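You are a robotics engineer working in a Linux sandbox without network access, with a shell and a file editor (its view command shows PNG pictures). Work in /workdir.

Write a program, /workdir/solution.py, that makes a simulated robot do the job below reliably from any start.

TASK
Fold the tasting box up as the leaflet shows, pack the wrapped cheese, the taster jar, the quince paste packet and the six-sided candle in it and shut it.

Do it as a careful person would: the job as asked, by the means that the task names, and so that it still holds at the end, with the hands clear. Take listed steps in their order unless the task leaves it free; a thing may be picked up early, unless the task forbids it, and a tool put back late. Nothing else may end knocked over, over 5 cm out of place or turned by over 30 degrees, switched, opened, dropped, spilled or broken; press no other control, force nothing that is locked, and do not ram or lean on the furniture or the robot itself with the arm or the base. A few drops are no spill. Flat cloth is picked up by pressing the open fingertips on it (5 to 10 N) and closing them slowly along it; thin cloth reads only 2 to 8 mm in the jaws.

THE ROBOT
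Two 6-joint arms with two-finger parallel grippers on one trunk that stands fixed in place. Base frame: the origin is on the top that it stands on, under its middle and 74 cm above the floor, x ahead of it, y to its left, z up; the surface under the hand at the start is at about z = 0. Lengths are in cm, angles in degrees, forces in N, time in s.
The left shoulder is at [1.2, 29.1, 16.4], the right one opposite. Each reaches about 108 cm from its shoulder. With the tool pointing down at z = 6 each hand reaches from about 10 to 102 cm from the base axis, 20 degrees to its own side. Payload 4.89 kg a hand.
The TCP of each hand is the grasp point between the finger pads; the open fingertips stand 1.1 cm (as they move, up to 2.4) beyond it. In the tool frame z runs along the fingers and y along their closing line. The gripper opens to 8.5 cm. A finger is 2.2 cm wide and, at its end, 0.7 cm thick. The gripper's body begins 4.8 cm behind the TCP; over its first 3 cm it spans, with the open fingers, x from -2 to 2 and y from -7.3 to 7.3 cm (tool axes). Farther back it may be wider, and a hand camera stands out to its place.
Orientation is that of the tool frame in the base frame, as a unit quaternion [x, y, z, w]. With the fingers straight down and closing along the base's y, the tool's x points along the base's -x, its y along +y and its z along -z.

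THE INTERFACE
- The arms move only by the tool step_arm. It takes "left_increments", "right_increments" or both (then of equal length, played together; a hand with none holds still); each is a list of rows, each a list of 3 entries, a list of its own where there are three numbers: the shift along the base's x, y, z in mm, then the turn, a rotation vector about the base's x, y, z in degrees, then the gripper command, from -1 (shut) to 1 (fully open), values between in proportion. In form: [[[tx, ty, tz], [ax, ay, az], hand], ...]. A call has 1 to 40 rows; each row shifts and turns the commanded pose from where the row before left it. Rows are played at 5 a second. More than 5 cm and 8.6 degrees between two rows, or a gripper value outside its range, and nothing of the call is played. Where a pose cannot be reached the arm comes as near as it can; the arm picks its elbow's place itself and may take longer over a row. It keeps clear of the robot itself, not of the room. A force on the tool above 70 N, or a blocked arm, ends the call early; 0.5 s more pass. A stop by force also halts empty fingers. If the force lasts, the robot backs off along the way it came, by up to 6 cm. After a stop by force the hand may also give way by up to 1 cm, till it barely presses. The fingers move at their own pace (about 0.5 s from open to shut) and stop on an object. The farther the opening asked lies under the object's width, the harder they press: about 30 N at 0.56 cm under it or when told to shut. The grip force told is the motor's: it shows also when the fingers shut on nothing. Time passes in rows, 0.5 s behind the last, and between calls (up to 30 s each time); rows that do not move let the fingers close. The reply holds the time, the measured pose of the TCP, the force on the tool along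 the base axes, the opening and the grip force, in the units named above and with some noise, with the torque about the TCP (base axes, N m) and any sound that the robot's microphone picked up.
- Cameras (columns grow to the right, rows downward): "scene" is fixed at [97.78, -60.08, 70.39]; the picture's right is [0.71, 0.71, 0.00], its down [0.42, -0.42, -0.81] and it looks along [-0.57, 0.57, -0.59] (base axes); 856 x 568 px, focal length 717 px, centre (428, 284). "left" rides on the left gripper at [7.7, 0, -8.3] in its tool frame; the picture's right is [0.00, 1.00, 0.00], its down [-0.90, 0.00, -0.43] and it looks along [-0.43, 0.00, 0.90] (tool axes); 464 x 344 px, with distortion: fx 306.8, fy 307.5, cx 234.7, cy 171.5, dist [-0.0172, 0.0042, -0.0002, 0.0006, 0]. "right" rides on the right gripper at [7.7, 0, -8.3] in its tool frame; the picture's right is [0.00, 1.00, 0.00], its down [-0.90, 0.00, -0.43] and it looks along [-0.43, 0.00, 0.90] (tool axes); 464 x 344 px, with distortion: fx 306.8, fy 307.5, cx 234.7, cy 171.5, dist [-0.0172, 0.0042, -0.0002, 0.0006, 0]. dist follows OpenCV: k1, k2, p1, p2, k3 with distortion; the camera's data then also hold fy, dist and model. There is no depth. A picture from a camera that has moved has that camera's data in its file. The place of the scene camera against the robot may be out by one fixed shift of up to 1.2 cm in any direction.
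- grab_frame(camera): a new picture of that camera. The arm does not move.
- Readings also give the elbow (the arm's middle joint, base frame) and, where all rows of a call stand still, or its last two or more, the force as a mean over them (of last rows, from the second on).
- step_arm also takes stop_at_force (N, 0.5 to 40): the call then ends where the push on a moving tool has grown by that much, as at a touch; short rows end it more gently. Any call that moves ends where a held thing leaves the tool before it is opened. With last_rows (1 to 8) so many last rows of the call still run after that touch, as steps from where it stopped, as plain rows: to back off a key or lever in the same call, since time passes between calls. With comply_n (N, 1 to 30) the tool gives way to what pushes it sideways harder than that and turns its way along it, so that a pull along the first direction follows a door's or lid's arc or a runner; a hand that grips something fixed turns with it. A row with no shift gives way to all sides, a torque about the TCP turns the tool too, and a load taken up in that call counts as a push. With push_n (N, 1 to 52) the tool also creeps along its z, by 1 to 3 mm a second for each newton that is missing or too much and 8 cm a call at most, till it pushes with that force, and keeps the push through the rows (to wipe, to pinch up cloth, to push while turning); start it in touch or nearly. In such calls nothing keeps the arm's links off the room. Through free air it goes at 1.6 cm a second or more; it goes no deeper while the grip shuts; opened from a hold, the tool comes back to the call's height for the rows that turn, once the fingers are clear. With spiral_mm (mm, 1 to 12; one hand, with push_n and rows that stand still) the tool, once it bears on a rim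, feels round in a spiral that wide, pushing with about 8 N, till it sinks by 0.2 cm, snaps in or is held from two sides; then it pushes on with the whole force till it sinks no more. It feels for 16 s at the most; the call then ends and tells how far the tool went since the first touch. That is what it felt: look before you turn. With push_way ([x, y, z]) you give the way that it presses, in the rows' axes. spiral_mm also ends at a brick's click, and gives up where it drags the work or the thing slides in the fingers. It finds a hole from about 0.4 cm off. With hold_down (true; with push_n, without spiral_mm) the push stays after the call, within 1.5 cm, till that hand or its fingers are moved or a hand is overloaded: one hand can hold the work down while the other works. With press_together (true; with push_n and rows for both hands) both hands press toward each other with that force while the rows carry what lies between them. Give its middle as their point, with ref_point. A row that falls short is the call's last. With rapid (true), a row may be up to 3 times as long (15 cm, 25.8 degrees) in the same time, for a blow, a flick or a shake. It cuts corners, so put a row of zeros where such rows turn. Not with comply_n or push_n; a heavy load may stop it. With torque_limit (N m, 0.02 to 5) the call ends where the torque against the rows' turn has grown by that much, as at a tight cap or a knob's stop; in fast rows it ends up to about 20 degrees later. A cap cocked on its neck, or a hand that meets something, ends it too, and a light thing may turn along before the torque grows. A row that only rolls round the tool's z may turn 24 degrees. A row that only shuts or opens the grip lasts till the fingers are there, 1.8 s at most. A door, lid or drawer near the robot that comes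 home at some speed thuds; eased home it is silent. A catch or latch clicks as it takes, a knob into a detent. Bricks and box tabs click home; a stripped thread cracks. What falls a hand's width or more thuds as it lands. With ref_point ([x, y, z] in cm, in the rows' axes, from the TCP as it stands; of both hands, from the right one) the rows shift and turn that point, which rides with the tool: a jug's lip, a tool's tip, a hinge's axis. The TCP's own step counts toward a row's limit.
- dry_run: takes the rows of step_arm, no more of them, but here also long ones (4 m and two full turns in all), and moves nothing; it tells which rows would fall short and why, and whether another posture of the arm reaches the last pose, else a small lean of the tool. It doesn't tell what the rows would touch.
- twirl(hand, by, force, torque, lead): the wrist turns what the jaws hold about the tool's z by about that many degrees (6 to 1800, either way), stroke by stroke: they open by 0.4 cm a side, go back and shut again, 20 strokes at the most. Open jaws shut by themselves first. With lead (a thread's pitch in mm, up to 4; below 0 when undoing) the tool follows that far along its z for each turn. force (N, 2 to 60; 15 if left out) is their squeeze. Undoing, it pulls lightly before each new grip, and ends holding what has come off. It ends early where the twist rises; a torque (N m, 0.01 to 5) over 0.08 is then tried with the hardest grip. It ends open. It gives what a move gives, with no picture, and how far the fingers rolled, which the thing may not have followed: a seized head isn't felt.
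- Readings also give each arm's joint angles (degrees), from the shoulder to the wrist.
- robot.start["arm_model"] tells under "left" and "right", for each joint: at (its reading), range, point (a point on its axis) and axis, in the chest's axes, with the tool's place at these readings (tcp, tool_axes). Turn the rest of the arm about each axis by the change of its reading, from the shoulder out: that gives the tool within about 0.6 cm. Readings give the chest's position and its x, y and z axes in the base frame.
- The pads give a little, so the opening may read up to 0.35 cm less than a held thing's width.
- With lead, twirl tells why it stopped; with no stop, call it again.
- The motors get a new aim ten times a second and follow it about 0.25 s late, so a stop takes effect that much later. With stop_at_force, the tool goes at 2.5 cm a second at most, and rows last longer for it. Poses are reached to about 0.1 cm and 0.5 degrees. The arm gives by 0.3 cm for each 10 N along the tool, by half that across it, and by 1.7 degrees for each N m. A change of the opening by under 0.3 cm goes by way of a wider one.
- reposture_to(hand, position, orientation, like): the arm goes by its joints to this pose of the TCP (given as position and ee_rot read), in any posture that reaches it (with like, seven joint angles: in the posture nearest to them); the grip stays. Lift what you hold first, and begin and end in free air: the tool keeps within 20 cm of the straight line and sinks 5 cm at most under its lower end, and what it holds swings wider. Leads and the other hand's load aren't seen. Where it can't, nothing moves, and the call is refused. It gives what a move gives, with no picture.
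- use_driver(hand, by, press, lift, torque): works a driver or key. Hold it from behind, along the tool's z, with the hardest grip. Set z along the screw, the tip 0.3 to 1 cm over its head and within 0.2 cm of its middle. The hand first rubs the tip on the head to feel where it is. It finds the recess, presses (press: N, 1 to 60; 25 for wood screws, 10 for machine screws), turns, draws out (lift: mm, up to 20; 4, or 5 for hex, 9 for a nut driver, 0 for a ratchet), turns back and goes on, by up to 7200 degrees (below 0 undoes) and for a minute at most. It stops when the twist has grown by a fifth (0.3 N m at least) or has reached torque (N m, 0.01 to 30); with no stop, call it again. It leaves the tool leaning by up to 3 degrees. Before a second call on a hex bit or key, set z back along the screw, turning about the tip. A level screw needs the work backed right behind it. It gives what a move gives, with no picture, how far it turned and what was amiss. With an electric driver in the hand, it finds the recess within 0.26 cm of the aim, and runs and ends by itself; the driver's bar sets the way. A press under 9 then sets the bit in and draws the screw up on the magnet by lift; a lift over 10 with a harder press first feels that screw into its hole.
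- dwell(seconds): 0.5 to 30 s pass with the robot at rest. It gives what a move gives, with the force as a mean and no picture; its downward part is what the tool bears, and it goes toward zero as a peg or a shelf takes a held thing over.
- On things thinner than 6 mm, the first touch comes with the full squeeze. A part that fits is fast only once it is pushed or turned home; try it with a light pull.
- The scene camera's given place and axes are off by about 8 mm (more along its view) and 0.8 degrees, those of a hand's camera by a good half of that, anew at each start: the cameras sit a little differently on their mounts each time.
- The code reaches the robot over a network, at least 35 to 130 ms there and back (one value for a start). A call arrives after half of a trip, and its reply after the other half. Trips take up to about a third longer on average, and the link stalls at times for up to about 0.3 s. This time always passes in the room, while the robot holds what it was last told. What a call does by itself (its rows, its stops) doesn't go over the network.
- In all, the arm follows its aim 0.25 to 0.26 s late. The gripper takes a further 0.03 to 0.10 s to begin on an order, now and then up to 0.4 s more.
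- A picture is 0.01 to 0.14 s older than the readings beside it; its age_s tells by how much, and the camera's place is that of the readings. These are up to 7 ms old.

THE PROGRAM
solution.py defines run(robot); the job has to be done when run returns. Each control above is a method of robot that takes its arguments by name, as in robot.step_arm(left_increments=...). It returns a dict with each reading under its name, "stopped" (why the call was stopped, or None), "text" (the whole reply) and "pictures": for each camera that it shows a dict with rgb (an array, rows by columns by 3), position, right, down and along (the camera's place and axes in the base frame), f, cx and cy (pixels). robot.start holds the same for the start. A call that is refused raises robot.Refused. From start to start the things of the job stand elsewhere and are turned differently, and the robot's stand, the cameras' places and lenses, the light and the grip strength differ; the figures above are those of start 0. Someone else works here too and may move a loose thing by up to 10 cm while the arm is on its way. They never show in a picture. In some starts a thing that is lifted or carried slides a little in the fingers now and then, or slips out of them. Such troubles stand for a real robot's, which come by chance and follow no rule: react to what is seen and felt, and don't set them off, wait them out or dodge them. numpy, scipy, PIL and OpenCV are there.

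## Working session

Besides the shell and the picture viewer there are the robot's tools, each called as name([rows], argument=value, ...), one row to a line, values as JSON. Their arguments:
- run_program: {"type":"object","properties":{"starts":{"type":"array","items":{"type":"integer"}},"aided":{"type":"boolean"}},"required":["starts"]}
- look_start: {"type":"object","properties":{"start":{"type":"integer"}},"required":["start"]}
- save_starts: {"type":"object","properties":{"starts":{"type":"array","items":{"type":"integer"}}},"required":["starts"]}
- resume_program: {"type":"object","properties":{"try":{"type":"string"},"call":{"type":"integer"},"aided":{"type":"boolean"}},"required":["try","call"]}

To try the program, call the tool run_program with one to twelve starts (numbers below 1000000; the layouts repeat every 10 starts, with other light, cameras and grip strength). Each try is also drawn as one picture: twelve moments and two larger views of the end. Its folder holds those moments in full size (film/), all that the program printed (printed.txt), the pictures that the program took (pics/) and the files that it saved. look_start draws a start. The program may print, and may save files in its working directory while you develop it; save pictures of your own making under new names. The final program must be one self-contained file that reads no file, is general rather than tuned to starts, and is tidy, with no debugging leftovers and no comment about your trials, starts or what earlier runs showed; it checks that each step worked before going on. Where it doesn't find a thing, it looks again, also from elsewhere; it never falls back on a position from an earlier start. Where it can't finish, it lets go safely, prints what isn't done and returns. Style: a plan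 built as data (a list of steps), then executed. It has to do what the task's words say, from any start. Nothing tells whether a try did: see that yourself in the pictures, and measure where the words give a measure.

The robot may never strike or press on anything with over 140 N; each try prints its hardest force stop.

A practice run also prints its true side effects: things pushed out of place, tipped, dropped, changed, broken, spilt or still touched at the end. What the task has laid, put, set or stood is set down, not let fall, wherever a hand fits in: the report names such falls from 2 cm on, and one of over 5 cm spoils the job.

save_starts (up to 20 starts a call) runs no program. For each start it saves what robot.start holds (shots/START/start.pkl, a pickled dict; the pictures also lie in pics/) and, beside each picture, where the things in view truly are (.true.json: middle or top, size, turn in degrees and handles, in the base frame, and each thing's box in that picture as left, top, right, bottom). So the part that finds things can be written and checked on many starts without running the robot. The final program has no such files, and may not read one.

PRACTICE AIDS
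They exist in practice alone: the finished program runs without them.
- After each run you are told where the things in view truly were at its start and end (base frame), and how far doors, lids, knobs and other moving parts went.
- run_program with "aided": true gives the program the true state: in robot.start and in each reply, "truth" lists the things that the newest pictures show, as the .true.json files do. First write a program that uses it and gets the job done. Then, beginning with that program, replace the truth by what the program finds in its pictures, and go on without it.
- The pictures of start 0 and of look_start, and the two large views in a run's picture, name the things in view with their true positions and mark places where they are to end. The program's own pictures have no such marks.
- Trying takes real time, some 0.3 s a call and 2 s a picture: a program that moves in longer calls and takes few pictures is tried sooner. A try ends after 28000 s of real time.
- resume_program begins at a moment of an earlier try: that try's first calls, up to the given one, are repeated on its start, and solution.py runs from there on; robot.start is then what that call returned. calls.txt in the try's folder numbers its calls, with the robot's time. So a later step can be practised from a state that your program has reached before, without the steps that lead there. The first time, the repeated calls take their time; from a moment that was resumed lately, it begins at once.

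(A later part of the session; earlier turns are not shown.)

```bash
cd /workdir; cat src/g_job.py
```

```text
# ---------------------------------------------------------------- doing the job

CAMERAS = (*HANDS, 'scene')
SPREADS = {'base': 4, 'back wall': 10, 'lid': 8, 'flap': 8}        # how far resting angles may be off; others: 3
DRAG = .68                                                         # the blank follows a fingertip on it by this share


class Job:
    """The robot at work: looking, getting about, and what the steps have in common."""

    def __init__(self, robot):
        self.robot, self.arms, self.room = robot, Arms(robot), Room()
        self.fixes = {camera: np.zeros(6) for camera in CAMERAS}
        self.in_touch = set()

    # ---- getting about

    def balls_of(self, hand):
        return arm_balls(hand, [self.arms.pose(hand)])[0]

    def clear_at(self, hand, poses, second=None):
        """How clear an arm would be at some poses of all that is known, and of the second arm's balls."""
        B, clear = self.room.clear_at(hand, poses, self.room.slabs(self.room.things, box=True))
        return clear if second is None else np.fmin(clear, apart(B, second))

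    def travel(self, hand, goal):
        """Takes a hand to a pose through free air; tells whether there was a way."""
        for _ in range(3):
            start = self.arms.pose(hand)
            if np.linalg.norm(start.p - goal.p) < .4 and np.linalg.norm(start.R - goal.R) < .03:
                break
            for room in (2.2, 1., .2):
                path = self.room.route(hand, start, goal, self.balls_of(other(hand)), max(start.w, goal.w), room)
                if path is not None:
                    break
            else:
                return False
            q = np.vstack([np.linspace(a, b, 2 + int(np.abs(b - a).max() / 6))[1:] for a, b in zip(path, path[1:])])
            with suppress(OutOfReach):
                self.arms.go(hand, *(Pose(p, R, goal.w) for p, R in zip(*tool_at(hand, q))), speed=4.5, still=2)
            self.arms.settle(hand)
        if self.arms.aim[hand].w != goal.w:
            self.arms.shift(hand, 0, goal.w, still=2)
        return np.linalg.norm(self.arms.pose(hand).p - goal.p) < .4

    def make_way(self, hand, poses):
        """Moves an arm aside, if need be, so that the other hand can go to some poses."""
        q = np.array([joints(other(hand), pose.p, pose.R) for pose in (self.arms.pose(other(hand)), *poses)])
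        q = q[np.isfinite(q).all(1)]
        q = np.vstack([q[:1], *(np.linspace(a, b, 6)[1:] for a, b in zip(q, q[1:]))])
        wanted = balls(other(hand), q, np.full(len(q), OPEN))
        if apart(wanted, self.balls_of(hand)).min() > 4:
            return
        now = joints(hand, *self.arms.pose(hand)[:2])
        q = np.array([(a, b, c, b + c, 90, np.clip(now[5], -150, 150)) for a in range(-135, 136, 15) for b in (-45, -30, -15, 0, 15) for c in (70, 90, 110, 125)])
        B, clear = self.room.clearance(hand, q, np.full(len(q), OPEN), self.room.slabs(box=True))
        between = apart(B[:, None], wanted).min(1)
        cost = (np.linalg.norm((q - now)[:, :3], axis=1) - 8 * np.minimum(between, 14) - 40 * np.minimum(between, 2)
                + 999 * ((clear < 3) | (B[:, -1, 2] < 22)))
        if not any(self.travel(hand, Pose(*tool_at(hand, q[i]), self.arms.aim[hand].w)) for i in np.argsort(cost)[[0, 1, 3, 7, 15]]):
            raise NoWay(f'the {hand} arm cannot make way')

    def bring(self, goals, stay=None):
        """Takes hands to poses in free air; an arm that is in the way moves aside, unless it has to stay."""
        left = dict(goals)
        for _ in range(3):
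            for hand in [*left, *left]:
                if hand in left and self.travel(hand, left[hand]):
                    del left[hand]
            if not left:
                return
            hand = next(iter(left))
            if other(hand) == stay:
                break
            self.make_way(other(hand), [moved(left[hand], 8 * UP), left[hand]])
            left = {hand: goals[hand], **goals}
        raise NoWay('there is no way for the arms')

    def get_to(self, hand, pose, *later):
        """Takes one hand to a pose, with the other arm out of the way of that and of some later ones, if it can."""
        with suppress(NoWay):
            self.make_way(other(hand), [pose, *later])
            self.bring({hand: pose})
            return True
        return False

    def above(self, hand, pose, heights, second=None):
        """A pose raised by the first of some heights at which it is well clear."""
        poses = [moved(pose, height * UP) for height in heights]
        return poses[np.minimum(self.clear_at(hand, poses, second), 2.4).argmax()]

    def go(self, hand, *way, **options):
        """Moves along poses of the box's frame."""
        return self.arms.go(hand, *(placed(self.room.place, pose) for pose in way), **options)

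    def tip(self, hand):
        pose = self.arms.pose(hand)
        return take(self.room.place, pose.p + tip_length(pose.w) * pose.R[:, 2])

    def force(self, hand):
        return self.arms.force(hand) @ turn(self.room.place[2])

    def let_go(self, *hands):
        """Lifts hands off the box, and on to where their cameras overlook it."""
        for hand in hands:
            if hand in self.in_touch:
                self.arms.back_off(hand, 7 * UP)
                self.in_touch.remove(hand)
            self.arms.settle(hand)
            self.travel(hand, self.above(hand, self.arms.aim[hand], (10, 6, 3, 0), self.balls_of(other(hand))))

    def retreat(self):
        """After trouble: sets down what is held, opens the fingers a little and draws them back along themselves."""
        for hand in HANDS:
            pose, grips = self.arms.pose(hand), self.arms.last[hand + '_grasp_force'] > 5
            if hand not in self.in_touch and pose.p[2] < 32:
                self.arms.settle(hand)
                if grips and pose.w > 3:
                    self.arms.go(hand, moved(self.arms.aim[hand], -pose.p[2] * UP), speed=.5, still=0, stop_at_force=4)
                self.arms.shift(hand, 0, min(OPEN, pose.w + 1.5) if grips and pose.w > .15 else None)
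                self.arms.back_off(hand, -6 * pose.R[:, 2])
        self.let_go(*HANDS)

    # ---- looking

    def look(self, *cameras):
        poses = {hand: self.arms.pose(hand) for hand in HANDS}
        return [View(camera, self.robot.grab_frame(camera=camera)['pictures'][camera], poses, self.fixes) for camera in cameras]

    def look_at(self, hand, point, azimuth, height=31):
        """A view of a point by a hand's camera, as near as can be from the side of an azimuth."""
        hows = np.array(list(product((0, 20, 35), range(-180, 180, 20), range(-120, 121, 20))))
        poses = [leaning(point + height * UP + 11 * heading(azimuth + side) + height * sind(lean) * heading(azimuth + towards),
                         lean, azimuth + towards, side - towards, OPEN) for lean, towards, side in hows]
        cost = 3 * hows[:, 0] + np.abs(hows[:, 2]) + 999 * (self.clear_at(hand, poses) < 3)
        for i in np.argsort(cost)[:31:10]:
            if cost[i] < 999 and self.get_to(hand, poses[i]):
                return self.look(hand)
        return []

    def look_round(self, azimuths):
        """Views from high up, with the hands turned to each of some azimuths."""
        views = []
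        for azimuth in azimuths:
            self.bring({hand: Pose(np.array([34, 27, 45]) * MIRROR[hand], tool(-UP, -heading(azimuth) * MIRROR[hand]), OPEN)
                        for hand in HANDS})
            views += self.look(*HANDS)
        return views + self.look('scene')

    def search(self, views, pattern, cell, yaws, near=None, within=13, taken=()):
        """The score and place of a pattern, near a place or anywhere on the table, but not at places that are taken."""
        def allowed(spots):
            off = np.linalg.norm(spots[..., None, :] - np.reshape(taken, (-1, 3))[:, :2], axis=-1)
            return (self.room.inside(spots) > -1) & (off > 4).all(-1)

        middle, half = self.room.table
        middle, half = (middle, np.abs(turn(middle[2])[:2, :2]) @ half) if near is None else (near, within)
        return match(views, pattern, np.column_stack([middle[:2] - half, middle[:2] + half]).ravel(), cell, yaws, allowed)

    def find_leaflet(self, views):
        score, place = self.search(views, leaflet_pattern(), 1, range(0, 360, 4))
        if score > .3:
            self.room.set_leaflet(self.search(views, leaflet_pattern(), .5, place[2] + np.arange(-6, 7), place, 3)[1])
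        return score > .3

    def find_thing(self, name, views, near=None):
        """Looks for a thing away from the other ones; tells whether it was found."""
        thing, room = THINGS[name], self.room
        others = [place for known, place in {**room.things, **room.packed_places()}.items() if known != name]
        place = self.search(views, thing_pattern(thing, .25), .5, np.arange(0, thing.period, 15), near, 13, others)[1]
        place = self.search(views, thing_pattern(thing, .1), .1, place[2] + np.arange(-12, 13, 3) * (thing.period > 15), place, 1)[1]
        found = self.search(views, thing_pattern(thing, .1, 0), .1, place[2:], place, .2)[0] > .56
        if found:
            room.things[name] = place
        return found

    def survey(self):
        """Finds the table and all on it, and sets the cameras' mounts right by the blank's outline."""
        room = self.room
        views = self.look('scene')
        self.arms.play({hand: [self.above(hand, moved(self.arms.aim[hand], -self.arms.aim[hand].p[2] * UP), (45, 40, 35))] for hand in HANDS})
        for azimuths in ((90, 20, -50, -125, -175), (-150, -90, -15, 55, 120)):
            views += self.look_round(azimuths)
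            room.set_table(*find_table(views))
            score, place = self.search(views, box_pattern({}), 1, range(-180, 180, 4))
            if score < .5:
                continue
            room.place = fit_box(views, place, {}, {}, (2, 1, .5, .3), CAMERAS).place
            if all([self.find_leaflet(views)] + [self.find_thing(name, views) for name in ('candle', 'cheese', 'quince paste', 'jar')]):
                break
        if room.place is None:
            raise Trouble('the box was not found')
        for hand, (y, side) in product(HANDS, ((-8, 80), (22, -80))):
            point = put(room.place, y * Y)
            home = SHOULDER * MIRROR[hand] - point
            views += self.look_at(hand, point, np.degrees(np.arctan2(home[1], home[0])) + side)
        room.place = fit_box(views, room.place, {}, {}, (1, .5, .3, .3), CAMERAS).place

    def measure(self, views, unsure):
        """Fits the box's place and angles to some views; tells whether they show enough of it."""
        room = self.room
        loose = {name: SPREADS.get(name, 3) for name in [*room.angles, *unsure, *['base'] * ('back wall' in room.angles)]
                 if name in unsure or name not in room.locked}
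        place, angles = search_box(views, room.inside, room.place, room.angles, loose, unsure)
        fit = fit_box(views, place, angles, loose)
        if fit.share < .25 or fit.count < 30 or max(fit.doubt['x'], fit.doubt['y'], fit.doubt['yaw'] / 4) > .15:
            return False
        room.place, room.angles = fit.place, fit.angles
        return True

    def locate(self, unsure=(), near=None):
        """Finds the box's place and angles anew; hands that are free look from elsewhere if need be."""
        views = self.look(*CAMERAS)
        for hand, azimuth in [(None, 0), *product([hand for hand in HANDS if not self.in_touch], (90, 270))]:
            views += self.look_at(hand, put(self.room.place, 5 * Y), azimuth) if hand else []
            if self.measure(views, list(unsure)):
                break
        else:
            raise Trouble('the box cannot be seen well enough')
        if near is not None and np.abs((self.room.place - near) * [1, 1, .4]).max() > 1.5:
            raise Trouble('the box has moved')

    # ---- what the steps have in common

    def take_up(self, step, choice):
        """Brings the hands near to where a step begins and finds the box from there."""
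        place, hand, second = self.room.place, choice.hand, other(choice.hand)
        way = [placed(place, pose) for pose in choice.ways[0]]
        if choice.helps[0]:
            seat = placed(place, choice.helps[0][0])
            seats = [moved(seat, height * UP) for height in ((8, 6, 4, 2) if seat.p[2] < 9 else (0, 3))]
        else:
            self.make_way(second, way)
            seat, seats = self.arms.pose(second), [self.arms.pose(second)]
        poses = [moved(way[0], height * UP) for height in (12, 8, 4, 0)]
        seated, *hovering = arm_balls(second, [seat, *seats])
        clear = np.minimum(np.minimum(self.clear_at(second, seats)[:, None], self.clear_at(hand, poses, seated)),
                           [self.clear_at(hand, poses, some) for some in hovering])
        i, j = np.unravel_index(np.minimum(clear, 2.4).argmax(), clear.shape)
        goals = {second: seats[i], hand: poses[j]}
        self.bring(goals)
        self.locate(step.accepts, place)
        self.bring(goals)

    def hold_down(self, hand, seat):
        self.go(hand, moved(seat, 1.4 * UP))
        if not self.arms.touch(hand, -2.5 * UP):
            raise Trouble('the holding hand felt no card')
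        self.in_touch.add(hand)
        self.arms.press(hand, -UP, 48, hold_down=True, comply_n=2)

    def feel_table(self, hand, pose):
        """The height to ask of fingertips, now just over a pose, so that they brush the table."""
        self.arms.touch(hand, placed(self.room.place, moved(pose, -.4 * UP)).p - self.arms.aim[hand].p)
        floor = self.tip(hand)[2] - .06
        if floor < -.2:
            self.go(hand, pose, still=3)
            floor = -self.tip(hand)[2]
        self.go(hand, moved(pose, floor * UP))
        return floor

    def bear_on(self, hand, pose, inward, load):
        """Presses fingers on the card's edge, which a pose just touches; gives how far past it they aim."""
        depth = load / 35
        for _ in range(7):
            self.go(hand, moved(pose, depth * inward), speed=.4, still=3)
            lack = load + self.force(hand) @ inward
            if -.17 * load < lack < .1 * load:
                return depth
            depth += min(.3, (lack + .5) / 30)
        raise Trouble("the fingers did not get a purchase on the card's edge")

    # ---- moving the box and the things

    def drag(self, hand, grip, place, move, what, lift=0.):
        """Pinches an upright edge of something at a place and makes a move with it."""
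        self.arms.go(hand, placed(place, grip), speed=1.5)
        self.arms.shift(hand, 0, 0, still=4)
        if not .1 < self.arms.width(hand) < 1:
            raise Trouble(f'the fingers missed {what}')
        way = [placed(place + t * move, moved(grip, lift * UP, 0)) for t in steps(0, 1, .04)]
        self.arms.go(hand, *way, moved(way[-1], -lift * UP), speed=1, still=2)
        self.arms.shift(hand, 0, grip.w, still=2)

    def stroke(self, goal):
        """Slides the box towards a goal: by a side wall, or by a fingertip on it while it is flat."""
        room = self.room
        walls = [side for side in (RIGHT, LEFT) if room.angles.get(f'{SIDE_NAME[side]} side', 0) > 70]
        move = goal - room.place
        if walls:
            grips = [leaning((side * 9.3, y, 3.4), lean, *how, 2.4) for lean in (0, 20, 38) for side in walls
                     for y in (0, -5, 5) for how in product((90, 270), (0, 180))]
            grips = [way[0] for way in sparing([[moved(grip, up * UP) for up in (0, 4, 8, 12)] for grip in grips], [room.angles])]
        else:
            grips = [leaning((0, y, CARD), lean, *how) for lean in (5, 22, 40) for y in (0, 5)
                     for how in product(range(0, 360, 45), range(0, 360, 90))]
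            move = move * [1, 1, 0] * min(1 / DRAG, 14 / np.linalg.norm(move[:2]))
        hand, grip, part = room.best_stroke(grips, room.place, move, box_slabs(NOWHERE, room.angles), room.slabs())
        place, move = room.place, part * move
        if not part or not self.get_to(hand, self.above(hand, placed(place, grip), (14, 10, 7)),
                                       *(placed(place + t * move, moved(grip, up * UP)) for t in (0, .5, 1) for up in (0, 12))):
            raise Trouble('no hand can slide the box')
        self.locate(near=place)
        self.bring({hand: placed(room.place, moved(grip, 7 * UP))})
        if walls:
            self.drag(hand, grip, room.place, move, 'the side wall')
        else:
            self.go(hand, moved(grip, 1.4 * UP))
            self.arms.touch(hand, -2.5 * UP)
            self.arms.press(hand, -UP, 12)
            self.arms.shift(hand, move, speed=.8, push_n=12, push_way=[0, 0, -1])
        room.place = room.place + move * (1 if walls else DRAG)
        self.in_touch.add(hand)
        self.let_go(hand)
        self.locate()

    def slide(self, goal):
        room = self.room
        for name in compress(list(room.things), room.in_the_way(goal[None])[0]):
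            self.park(name, goal)
        for _ in range(7):
            left = (goal - room.place) * [1, 1, .4 if room.angles else 0]
            if np.abs(left).max() < .8:
                break
            self.stroke(goal)

    def move_leaflet(self, goal):
        """Carries the leaflet by its top edge, just over the table."""
        room = self.room
        for _ in range(4):
            self.find_leaflet(self.look(*CAMERAS) + self.look_at(HANDS[int(room.leaflet[1] < 0)], put(room.leaflet, 14 * UP - 4 * Y), room.leaflet[2] - 90))
            place = room.leaflet
            if np.abs((goal - place) * [1, 1, .2]).max() < 2.5:
                return
            hand, grip, part = room.leaflet_stroke(goal)
            move = part * (goal - place)
            if not part or not self.get_to(hand, placed(place, moved(grip, 7 * UP)), *(placed(place + t * move, grip) for t in (0, .5, 1))):
                break
            self.drag(hand, grip, place, move, 'the leaflet', .8)
            self.arms.back_off(hand, 7 * UP)
            room.set_leaflet(place + move)
        raise Trouble('the leaflet cannot be moved')

    def reach_for(self, name, goals, grips):
        """Brings a hand over a thing and sees it from there; gives the hand, its grip, the thing's place and a goal."""
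        room, period = self.room, THINGS[name].period
        for _ in range(4):
            for hand, grip, start, goal in room.carries(name, goals, grips)[:5]:
                if self.get_to(hand, self.above(hand, placed(start, moved(grip, w=OPEN)), (15, 12, 10)),
                               *(placed(place, moved(grip, up * UP)) for place in (start, goal) for up in (0, 12))):
                    break
            else:
                return None
            if not self.find_thing(name, self.look(hand), start):
                self.seek(name)
            elif np.linalg.norm((room.things[name] - start)[:2]) < 1.5:
                spin = (room.things[name][2] - start[2] + period / 2) % period - period / 2
                return hand, grip, np.array([*room.things[name][:2], start[2] + spin]), goal
        raise Trouble(f'the {name} does not stay put')

    def carry(self, name, goals, grips):
        """Takes a thing to one of some goals; tells whether a hand could reach both."""
        room, arms = self.room, self.arms
        found = self.reach_for(name, goals, grips)
        if not found:
            return False
        hand, grip, place, goal = found
        wide, tight = moved(grip, w=min(OPEN, grip.w + 2)), moved(grip, w=grip.w - 1)
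        arms.go(hand, placed(place, moved(wide, 6 * UP)))
        if arms.go(hand, placed(place, wide), speed=.5, stop_at_force=6):
            raise Trouble(f'the fingers came down on something by the {name}')
        arms.go(hand, placed(place, tight), still=4)
        del room.things[name]
        try:
            self.check_held(hand, name, grip.w)
            arms.shift(hand, 8 * UP)
            self.check_held(hand, name, grip.w)
            arrived = self.travel(hand, placed(goal, moved(tight, 8 * UP)))
            self.check_held(hand, name, grip.w)
            if not arrived or not self.set_down(hand, goal, tight):
                self.bring({hand: placed(place, moved(tight, 8 * UP))})
                self.set_down(hand, place, tight)
            else:
                place = goal
            arms.shift(hand, 0, grip.w + 1, still=3)
            arms.back_off(hand, 8 * UP)
        finally:
            room.things[name] = place
        return place is goal

    def set_down(self, hand, place, grip):
        """Lowers a held thing till it touches; tells whether it got down to the table or the tray's floor."""
        if self.arms.go(hand, placed(place, moved(grip, 1.8 * UP)), speed=.5, still=0, stop_at_force=5):
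            return False
        self.arms.touch(hand, -2.5 * UP)
        return True

    def check_held(self, hand, name, width):
        if abs(self.arms.width(hand) - width) > .75:
            raise Trouble(f'the {name} is not in the fingers')

    def seek(self, name):
        """Looks for a thing that is not where it was, from farther and farther off."""
        room = self.room
        near = room.things.get(name)
        if near is not None:
            hand = HANDS[int(near[1] < 0)]
            if self.find_thing(name, self.look_at(hand, near * [1, 1, 0], 180, 36) + self.look('scene'), near):
                return
        if not self.find_thing(name, self.look_round((90, 20, -50, -125))):
            raise Trouble(f'the {name} was not found')

    def park(self, name, goal, hands=HANDS):
        """Sets a thing down out of the box's way, where an upright hand can take it again."""
        goals = self.room.free_places(name, goal, hands)
        if not len(goals) or not self.carry(name, goals, all_grasps(name)):
            raise Trouble(f'the {name} cannot be moved to a better place')

    def pack(self, name, slots):
        room, upright = self.room, [grasp(name, roll=roll) for roll in (0, 180)]
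        if name not in room.things:
            self.seek(name)
        goals = np.array([[*put(room.place, slot * [1, 1, 0])[:2], room.place[2] + slot[2]] for slot in slots])
        if not self.carry(name, goals, upright):
            self.park(name, room.place, [hand for hand in HANDS if room.clear_at(hand, [placed(goal, upright[0]) for goal in goals], room.slabs())[1].max() > TIGHT])
            if not self.carry(name, goals, upright):
                raise Trouble(f'no hand can pack the {name}')
        hand = min(HANDS, key=lambda hand: np.linalg.norm(self.arms.pose(hand).p - goals[0] * [1, 1, 0]))
        self.let_go(hand)
        if not self.find_thing(name, self.look(hand), goals[0]):
            self.seek(name)
        spot = take(room.place, room.things[name] * [1, 1, 0])
        if np.abs(spot).max() < 7:
            room.packed[name] = spot
            del room.things[name]

    def arrange(self, coming):
        """The way to do the next step; the box is slid and things are put aside if they have to be."""
        room, step, slides = self.room, coming[0], 0
        if len(coming) == 1 and room.leaflet_home is not None:
            room.kept_free = [room.leaflet + t * (room.leaflet_home - room.leaflet) for t in steps(0, 1, .1)]
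        for _ in range(10):
            loose = [name for name in room.things if name != getattr(step, 'thing', None)]
            choice, bare = room.choose(step, loose), room.choose(step, [])
            afresh = not slides and room.failures in (2, 4)
            if afresh or not slides and (not bare or bare.score < ROOMY) or not bare and slides < 3:
                slides += 1
                goal = room.better_place(coming, steps(-60, 60, 7.5), 4 * afresh) if room.angles else room.better_place(coming[:1], [0], 4 * afresh)
                if goal is not None:
                    self.slide(goal)
                elif not bare and room.leaflet_home is None and (aside := room.leaflet_aside()) is not None:
                    room.leaflet_home, slides = room.leaflet, 0
                    self.move_leaflet(aside)
            elif choice:
                return choice
            elif bare and loose:
                self.park(min(loose, key=lambda name: (room.choose(step, [name]) or (0,))[0]), room.place)
        raise Trouble('there is no room for it')

    def do(self, coming):
        """Does the first of the coming steps and checks it; tells whether it came off in a few tries."""
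        step = coming[0]
        for self.room.failures in range(6):
            try:
                step.do(self, self.arrange(coming))
                self.locate(step.accepts)
                if step.done(self.room):
                    return True
                print(f'{step.name}: it did not stay')
            except Trouble as trouble:
                print(f'{step.name}: {trouble}')
                self.retreat()
                self.locate(step.accepts)
        return False


def run(robot):
    angles = {}
    for step in PLAN:
        step.prepare(angles)
        angles = step.after
    job, coming = Job(robot), list(PLAN)
    try:
        job.survey()
        while coming and job.do(coming):
            del coming[0]
        if job.room.leaflet_home is not None and not coming:
            job.move_leaflet(job.room.leaflet_home)
    except (Trouble, robot.Refused) as trouble:
        print(trouble)
    if coming:
        job.retreat()
        print('Not done: ' + '; '.join(step.name for step in coming))
```

```bash
cd /workdir; cat src/f_steps.py
```

```text
# ---------------------------------------------------------------- the steps, in the box's frame

class Crease:
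    """Hand poses at a crease: u runs outward from it, z up and s along it."""

    def __init__(self, at, out, along=(0, 0)):
        self.at, self.out, self.along = (np.array([*v, 0.]) for v in (at, out, along))

    def pose(self, u, z, s, lean, inner, camera, w):
        across = self.out * cosd(lean) - UP * sind(lean)
        return tip_pose(self.at + u * self.out + z * UP + s * self.along + inner * across,
                        -UP * cosd(lean) - self.out * sind(lean), camera, w)

    def edgewise(self, u, z, lean, camera):
        """Shut fingers with the tip of their narrow inner side at u, z."""
        return self.pose(u, z, 0, lean, FINGER / 2, camera * self.out, 0.)

    def astride(self, u, z, w, lean=0., s=0.):
        """Fingers that open across the crease, with the tip of the inner pad at u, z, s."""
        return self.pose(u, z, s, lean, w / 2, self.along, w)


def shape(poses):
    return np.array([hand_balls(pose.p, pose.R[:, 0], pose.R[:, 2], pose.w) for pose in poses])


def sparing(ways, states):
    """Those ways on which all of a hand but its fingertips keeps clear of the table and of the box in some states."""
    B, slabs = np.array([shape(way) for way in ways]), [slab for angles in states for slab in box_slabs(NOWHERE, angles)]
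    return list(compress(ways, (np.minimum(slab_gap(B, slabs), B[..., 2]) - RADII[HAND])[..., ~FINGERS[HAND]].min((1, 2)) > .3))


def leaving_room(helps, way, states=(), least=1.5):
    """Those ways of a second hand that also keep clear of the first hand's way."""
    helps, first = sparing(helps, states), shape(way)
    return [some for some in helps if gap(shape(some)[:, None], RADII[HAND], first, RADII[HAND]).min() > least]


def helpers(tips, way, states, leans=(12, 30), least=1.5):
    """The ways in which a second hand can have its fingertips on one of some points."""
    hows = product(leans, tips, range(0, 360, 45), range(0, 360, 90))
    return leaving_room([[leaning(tip, lean, *how)] for lean, tip, *how in hows], way, states, least)


class Step:
    """A piece of work on the box, as a rule by one hand while the other holds the box down."""
    leaves = {}             # the angles that it leaves panels at
    passes = ()             # other angles on the way there
    accepts = {}            # the ranges that those must then lie in
    rests = [(x, y, 0) for x in (-5, 5) for y in (-6, 9)]       # points that must lie on the table

    def prepare(self, before):
        self.before, self.after = before, {**before, **self.leaves}
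        self.states = [before, *({**before, **angles} for angles in self.passes), self.after]
        corners = [panel_corners(angles) for angles in self.states]
        self.sweep = Footprint(outlines(self.states, [name for name in PANELS if np.ptp([c[name] for c in corners], axis=0).max() > 1]))
        self.footprint = Footprint(outlines(self.states))
        self.tall = [slab for angles in self.states for slab in box_slabs(NOWHERE, angles) if slab[0][2] > 6]
        self.options = list(self.variants())

    def do(self, job, choice):
        job.take_up(self, choice)
        self.start(job, choice)
        self.work(job, choice.hand, choice.how, choice)
        job.room.angles = dict(self.after)
        job.let_go(choice.hand, other(choice.hand))

    def start(self, job, choice):
        job.hold_down(other(choice.hand), choice.helps[0][0])
        job.locate(self.accepts)

    def done(self, room):
        return all(low <= room.angles.get(name, 0) <= high for name, (low, high) in self.accepts.items())


class Fold(Step):
    """Lifts a panel by its edge and folds it far over, so that it springs back to where it belongs."""

    def __init__(self, panel, at, length, top, dwell, rest, holds):
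        self.name, self.panel = f'fold up the {panel}', panel
        self.crease, self.length = Crease(at, PANELS[panel].out), length
        self.top, self.dwell, self.holds = top, dwell, holds
        self.leaves, self.passes, self.accepts = {panel: rest}, [{panel: top - 4}], {panel: (rest - 22, rest + 25)}
        if PANELS[panel].parent == 'lid':
            self.rests = [(x, y, 0) for x in (-5, 5) for y in (3, 29)]
        else:
            self.leaves.update({name: -40 for name in PANELS if PANELS[name].parent == panel})

    def behind(self, r, angle, camera):
        """The fingertips on the panel's outer face, r from the crease."""
        lean = np.interp(angle, [30, 60, 100, 150], [0, 12, 12, 0])
        off = np.interp(angle, [0, 70], [0, CARD / 2])
        return self.crease.edgewise(r * cosd(angle) + off * sind(angle), r * sind(angle) + off * (1 - cosd(angle)), lean, camera)

    def variants(self):
        for camera in (1, -1):
            way = [self.crease.edgewise(self.length + 1.2, z, 0, camera) for z in (8, 0)]
            way += [self.behind(self.length - 1.1, angle, camera) for angle in (60, self.top)]
            yield Variant(camera, [Part(way, helpers(self.holds, way, self.states, (12, 27, 42)))])

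    def work(self, job, hand, camera, choice):
        L, inner = self.length, self.length - 1.1

        def beside(z):
            return self.crease.edgewise(L + .7, z, 0, camera)

        job.go(hand, beside(8), beside(.7))
        floor = job.feel_table(hand, beside(0))
        r = L - .4
        if job.room.angles.get(self.panel, 0) < 20:
            r = L - job.bear_on(hand, self.crease.edgewise(L, floor, 0, camera), -self.crease.out, 14.5)
            job.go(hand, *(self.behind(r, angle, camera) for angle in steps(3, 27, 3)))
            job.go(hand, beside(r * sind(27)), beside(.5), beside(floor))
            r += .1
        job.go(hand, self.crease.edgewise(r, floor, 0, camera), speed=.5, still=2)
        job.go(hand, *(self.behind(np.interp(angle, [30, 70], [r, inner]), angle, camera)
                       for angle in [*steps(3, 30, 3), *steps(34, self.top, 5)]), still=3)
        aim = self.top
        for _ in range(self.dwell):
            tip = job.tip(hand) - self.crease.at
            aim += self.top - 2 - np.degrees(np.arctan2(tip[2] - CARD / 2, tip @ self.crease.out - FINGER / 2))
            job.go(hand, self.behind(inner, aim, camera), still=3)
        job.go(hand, *(self.behind(inner, angle, camera) for angle in steps(self.top, 50, 10)),
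               self.crease.edgewise(L, 8, 0, camera))


class TuckEar(Step):
    """Sweeps an ear far into the box, low down, so that its soft side wall does not give way."""

    def __init__(self, side, end, top, rest):
        self.panel = f'{SIDE_NAME[side]} {END_NAME[end]} ear'
        self.name, self.side, self.end, self.top = f'tuck in the {self.panel}', side, end, top
        self.crease = Crease((side * SIDE_X, end * EAR_Y), (side, 0), (0, end))
        self.leaves, self.passes, self.accepts = {self.panel: rest}, [{self.panel: 20}], {self.panel: (60, 120)}

    def behind(self, angle, camera, up=0.):
        off = FINGER / 2 * abs(cosd(angle)) + .7 * abs(sind(angle)) + CARD / 2
        u, s = off * cosd(angle) - 4.3 * sind(angle), off * sind(angle) + 4.3 * cosd(angle)
        return self.crease.pose(u, 1.3 + up, s, np.interp(angle, [45, 135], [14, -8]), 0, camera * self.crease.out, 0.)

    def variants(self):
        for camera in (1, -1):
            way = [self.behind(-65, camera, 7)] + [self.behind(angle, camera) for angle in (-65, 0, 80, self.top)]
            yield Variant(camera, [Part(way, helpers([(-3 * self.side, -3 * self.end, CARD)], way, self.states))])

    def work(self, job, hand, camera, choice):
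        job.go(hand, self.behind(-65, camera, 7), self.behind(-65, camera))
        job.go(hand, *(self.behind(angle, camera) for angle in steps(-55, self.top, 8)), still=8)
        job.go(hand, *(self.behind(angle, camera) for angle in steps(140, 65, 15)), self.behind(65, camera, 7))


class Raise(Step):
    """Takes a chain of panels by its side edge, turns it upright about its first crease and lets it down again."""

    def __init__(self, panel, r, edge, load, top, upright, rest, hold):
        self.name, self.panel, self.r, self.edge, self.load = f'fold up the {panel}', panel, r, edge, load
        self.top, self.hold = top, hold
        self.leaves, self.passes, self.accepts = {panel: rest}, [{panel: 45}, upright], {panel: (rest - 14, rest + 20)}

    def at(self, angle, side, camera, out=0., up=0.):
        panel = PANELS[self.panel]
        tip = [side * (self.edge + FINGER / 2 + out), panel.at[1] + panel.out[1] * self.r * cosd(angle), self.r * sind(angle) + up]
        return tip_pose(tip, -UP, camera * X)

    def variants(self):
        for how in product((RIGHT, LEFT), (1, -1)):
            way = [self.at(0, *how, 1, 8)] + [self.at(angle, *how, 1) for angle in (0, 45, self.top)]
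            yield Variant(how, [Part(way, helpers([self.hold], way, self.states))])

    def lift(self, job, hand, how):
        """Tells whether the edge stayed on the fingers till it was upright."""
        first, inward = job.room.angles.get(self.panel, 0), turn(job.room.place[2]) @ X * -how[0]
        first *= first > 6
        job.go(hand, self.at(first, *how, .8, 8), self.at(first, *how, .8, .7))
        up = max(-2, .3 - self.r * sind(first)) if first else job.feel_table(hand, self.at(0, *how, .8))
        job.go(hand, self.at(first, *how, .8, up), self.at(first, *how, -.1, up), speed=.5)
        job.arms.press(hand, inward, self.load)

        def carry(a, b):
            job.go(hand, *(self.at(angle, *how, -.1, up) for angle in steps(a, b, 40 / self.r)), still=3,
                   push_n=self.load, push_way=list(inward))
            return job.arms.force(hand) @ inward < -self.load / 3

        held = carry(first, 55) and carry(55, self.top)
        if held:
            carry(self.top, self.leaves[self.panel] - np.degrees(up / self.r))
        job.arms.back_off(hand, inward * (abs(job.tip(hand)[0]) - self.edge - FINGER / 2 - 1.2))
        job.arms.shift(hand, 6 * UP)
        return held

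    def work(self, job, hand, how, choice):
        for _ in range(3):
            if self.lift(job, hand, how):
                return
            job.locate(self.accepts)
        raise Trouble(f'the {self.panel} slips off the fingers')


class RollFront(Step):
    """Rolls the inner wall over the ears and down; the other hand then presses its tabs home."""
    name = 'roll the inner wall over and click its tabs home'
    leaves = {'front wall': 90, 'wall top': 90, 'inner wall': 90, 'right side': 90, 'left side': 90,
              'right front ear': 90, 'left front ear': 90}
    accepts = {'front wall': (80, 100)}
    SPRUNG = {'front wall': 52, 'wall top': 40, 'inner wall': 62}

    @staticmethod
    def way(camera, rolled=False):
        crease = Crease((2.5 * camera, FRONT_Y), (0, -1), (camera, 0))
        if rolled:
            way = [crease.astride(u, z, OPEN, 25) for u, z in ((-1, 13), (-2.7, 7.6), (-7.2, 7.2))]
        else:
            way = [crease.astride(12.5, 9.5, 4, 25), crease.astride(11.7, 5.2, 4, 25)]
            way += [crease.astride(9.3 * cosd(angle) + .7 * sind(angle), 9.3 * sind(angle), 4, 25) for angle in steps(35, 90, 5)]
        for angle in steps(95 if rolled else 5, 160, 5):
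            top = min(90, angle)
            u = -.62 * sind(top) - 3.7 * sind(angle) + np.interp(angle, [0, 65], [.8, CARD / 2]) * cosd(angle)
            z = 5.45 + .62 * cosd(top) + np.interp(angle, [0, 60], [3.3, 3.7]) * cosd(angle) + CARD / 2 * sind(angle)
            lean = np.interp(angle, [90, 135, 160], [25, 10, 0])
            outer = .17 + np.interp(angle, [75, 105], [.7, 0])
            way.append(crease.astride(u, z, max(4 if angle < 60 else 0, (outer - u) / cosd(lean)), lean))
        return way + [crease.astride(-.7, 2, .85)]

    def variants(self):
        for camera in (1, -1):
            way = self.way(camera)
            key, tops = [way[i] for i in (0, 1, 13, 31, -1)], [(-x * camera, -9.35, 5.8) for x in (6, 7.5)]
            yield Variant(camera, [Part(key, helpers([(0, 3, CARD)], key, self.states)),
                                   Part(way[-1:], helpers(tops, way[-1:], [self.after], (15, 30, 45), .5))])

    def work(self, job, hand, camera, choice):
        way, second, top = self.way(camera, job.room.angles.get('inner wall', 0) > 20), other(hand), choice.helps[1][0]
        job.room.angles.update(self.SPRUNG)
        job.go(hand, *way[:-1])
        job.room.angles = dict(self.after)
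        self.draw_in(job, hand, way[-1])
        job.let_go(second)
        job.bring({second: placed(job.room.place, moved(top, 3 * UP))}, stay=hand)
        job.arms.heard.clear()
        for again in range(3):
            if again:
                self.draw_in(job, hand, way[-1])
            job.go(second, moved(top, 1.3 * UP))
            job.arms.touch(second, -2 * UP, 5)
            for force in (15, 28, 42):
                job.arms.press(second, -UP, force)
            job.arms.back_off(second, 4 * UP)
            if job.arms.heard.count('click') >= 2:
                break
        job.go(hand, moved(way[-1], w=4), still=2)
        job.go(hand, moved(way[-1], 7 * UP, 4))
        if job.arms.heard.count('click') < 2:
            job.room.angles.update(self.SPRUNG)
            raise Trouble('the tabs did not click')
        job.room.locked = set(self.leaves)

    @staticmethod
    def draw_in(job, hand, pinch):
        """Squeezes the two walls together and lifts, till the tabs have come over the base to their slots."""
        job.go(hand, moved(pinch, .3 * Y, 0), still=3)
        for up in (.3, .6, .9, 1.2):
            close = job.arms.width(hand) < 1.05
            job.go(hand, moved(pinch, up * UP, 0), still=3)
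            if close:
                break
        job.go(hand, moved(pinch, up / 2 * UP), still=3)


class Pack(Step):
    """Sets a thing down in a quarter of the tray, with the fingers across that quarter's diagonal."""

    def __init__(self, thing, side, end):
        self.name, self.thing = f'pack the {thing}', thing
        self.slots = [np.array([3.7 * side, 3.7 * end, -45 * side * end + spin]) for spin in (0, 180)]

    def variants(self):
        for slot in self.slots:
            grip = placed(slot, grasp(self.thing))
            yield Variant(slot, [Part([moved(grip, 10 * UP), grip], None)])

    def do(self, job, choice):
        job.pack(self.thing, self.slots)

    def done(self, room):
        return self.thing in room.packed


def lid_point(wall, lid, a, n=0., x=0.):
    """The point a along the lid from its hinge and n off its outer face."""
    both = wall + lid
    return np.array([x, BACK_Y + WALL * cosd(wall) + a * cosd(both) + n * sind(both),
                     CARD / 2 + WALL * sind(wall) + a * sind(both) - n * cosd(both)])


class BendLid(Step):
    """Lifts the lid from under its flap and bends it far forward; the other hand keeps the box from sliding."""
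    name = 'fold the lid forward'
    leaves, accepts = {'back wall': 50, 'lid': 30}, {'back wall': (36, 75), 'lid': (15, 60)}
    passes = [{'back wall': 45}, {'back wall': 90}, {'back wall': 90, 'lid': 62}]
    PATH = np.array([(0, 0, 23, -1.1), (0, 0, 19.6, -1.1), (12, 0, 18.8, .3), (25, 3, 17.3, .9),       # back wall, lid,
                     (45, 7, 16.5, 1), (67, 8, 16.5, 1), (89, 10, 16.5, .9), (89, 36, 16.5, .9), (89, 62, 16.5, .9)])      # along, off

    def at(self, t, azimuth, roll):
        wall, lid, along, off = (np.interp(t, range(len(column)), column) for column in self.PATH.T)
        return leaning(lid_point(wall, lid, along, off), np.interp(wall + lid, [40, 100, 140], [50, 35, 20]), azimuth, roll)

    def variants(self):
        for how in product((90, 55, 125), (180, 130, 230)):
            way = [moved(self.at(0, *how), 7 * UP)] + [self.at(t, *how) for t in (0, 4, 6, 8)]
            yield Variant(how, [Part(way, helpers([(0, -11.3, 2.5)], way, self.states[3:4], (20, 35)))])

    def start(self, job, choice):
        job.go(other(choice.hand), moved(choice.helps[0][0], 8 * UP - Y), moved(choice.helps[0][0], -Y), choice.helps[0][0])

    def work(self, job, hand, how, choice):
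        job.go(hand, choice.ways[0][0], *(self.at(t, *how) for t in steps(0, 8, .2)), still=8)
        job.go(hand, *(self.at(t, *how) for t in steps(8, 4, .25)), moved(self.at(4, *how), 4 * Y + 2 * UP))
        job.go(other(hand), moved(choice.helps[0][0], -2 * Y), moved(choice.helps[0][0], 6 * UP - 2 * Y))


class Shut(Step):
    """One open hand brings back wall and lid home as a corner; the other tucks the flap in behind the front wall."""
    name = 'shut the box'
    leaves = {'back wall': 90, 'lid': 91, 'flap': 88, 'right back ear': 90, 'left back ear': 90}
    passes, accepts = [{'back wall': 90, 'lid': 45}], {'back wall': (82, 98), 'lid': (84, 99)}
    MEET = [(-11.5, 12.5), (-9.8, 10.5), (-8.3, 9.5), (-7.4, 9.3)]                      # the tucking fingertips' y, z
    TUCK = [(72, -7.6, 8.3), (76, -7.9, 7.3), (79, -8.2, 6.8), (81, -8.4, 6.6)]         # the lid's angle and y, z

    @staticmethod
    def corner(lid, camera, swing, back=-.1):
        """One fingertip on the upright back wall and the other on the lid."""
        leans = np.arange(0, 80, .1)
        lean = leans[np.abs((OPEN * sind(leans) - 1.8) * sind(lid) - (OPEN * cosd(leans) - .25) * cosd(lid)).argmin()]
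        along = -UP * cosd(lean) - Y * sind(lean)
        tip = np.array([0, 9.9 + back - OPEN / 2 * cosd(lean), 3.8 + OPEN / 2 * sind(lean)])
        return tip_pose(tip - FINGER / 2 * sind(abs(swing)) * along, along * cosd(swing) + X * sind(swing),
                        camera * (X * cosd(swing) - along * sind(swing)), OPEN)

    def variants(self):
        spots = [(-16, 13), (-16, 13), self.MEET[-1], self.TUCK[-1][1:]]
        tucks = [[leaning((0, y, z), 55, *how) for y, z in spots] for how in product((270, 240, 300), (90, 270))]
        for swing, camera in product((0, -30, 30), (1, -1)):
            way = [self.corner(40, camera, swing, 13)] + [self.corner(lid, camera, swing) for lid in (40, 68, 81)]
            yield Variant((camera, swing), [Part(way, leaving_room(tucks, way, least=0))])

    def start(self, job, choice):
        job.go(other(choice.hand), choice.helps[0][0])

    def work(self, job, hand, how, choice):
        second, waiting = other(hand), choice.helps[0][0]

        def tuck(y, z):
            return placed(job.room.place, moved(waiting, (y + 16) * Y + (z - 13) * UP))

        job.go(hand, self.corner(40, *how, 13))
        job.go(hand, *(self.corner(lid, *how) for lid in (40, 50, 60, 68)), speed=1, still=2)
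        job.arms.go(second, *(tuck(y, z) for y, z in self.MEET), speed=.7, still=2)
        for lid, y, z in self.TUCK:
            job.arms.play({hand: [placed(job.room.place, self.corner(lid, *how))], second: [tuck(y, z)]}, speed=.4, still=2)
        job.arms.go(second, tuck(-16, 10))
        for lid in (85, 88, 91, 93):
            job.go(hand, self.corner(lid, *how), speed=.4, still=3)
            if job.force(hand)[2] > 8 and lid < 91:
                job.go(hand, self.corner(60, *how), self.corner(40, *how), self.corner(40, *how, 13), speed=1.5)
                raise Trouble('the flap or a wing did not go in')
        job.go(hand, moved(self.corner(93, *how), 2 * Y + 6 * UP), speed=1)


PLAN = [
    *(Fold(f'{SIDE_NAME[side]} side', (side * SIDE_X, 0), 5.36, 163, 3, 91, [(-x * side, y, CARD) for x in (4, 2) for y in (-3.5, 3.5)])
      for side in (RIGHT, LEFT)),
    *(TuckEar(side, FRONT, top=154, rest=84) for side in (RIGHT, LEFT)),
    Raise('front wall', r=9.5, edge=8.69, load=9, top=87, upright={'front wall': 87}, rest=40, hold=(0, 3, CARD)),
    RollFront(),
    *(TuckEar(side, BACK, top=170, rest=93) for side in (RIGHT, LEFT)),
    Raise('back wall', r=19, edge=13.25, load=6, top=97, upright={'back wall': 88, 'lid': 13}, rest=4, hold=(0, -1, CARD)),
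    *(Fold(f'{SIDE_NAME[side]} wing', (side * WING_X, 25), 4.55, 167, 1, 90, [(-x * side, y, CARD) for x in (3.5, 1.5) for y in (21, 28)])
      for side in (RIGHT, LEFT)),
    Fold('flap', (0, FLAP_Y), 4.44, 107, 0, 56, [(0, 21, CARD)]),
    Pack('cheese', RIGHT, FRONT), Pack('jar', RIGHT, BACK), Pack('quince paste', LEFT, BACK), Pack('candle', LEFT, FRONT),
    BendLid(), Shut(),
]
```

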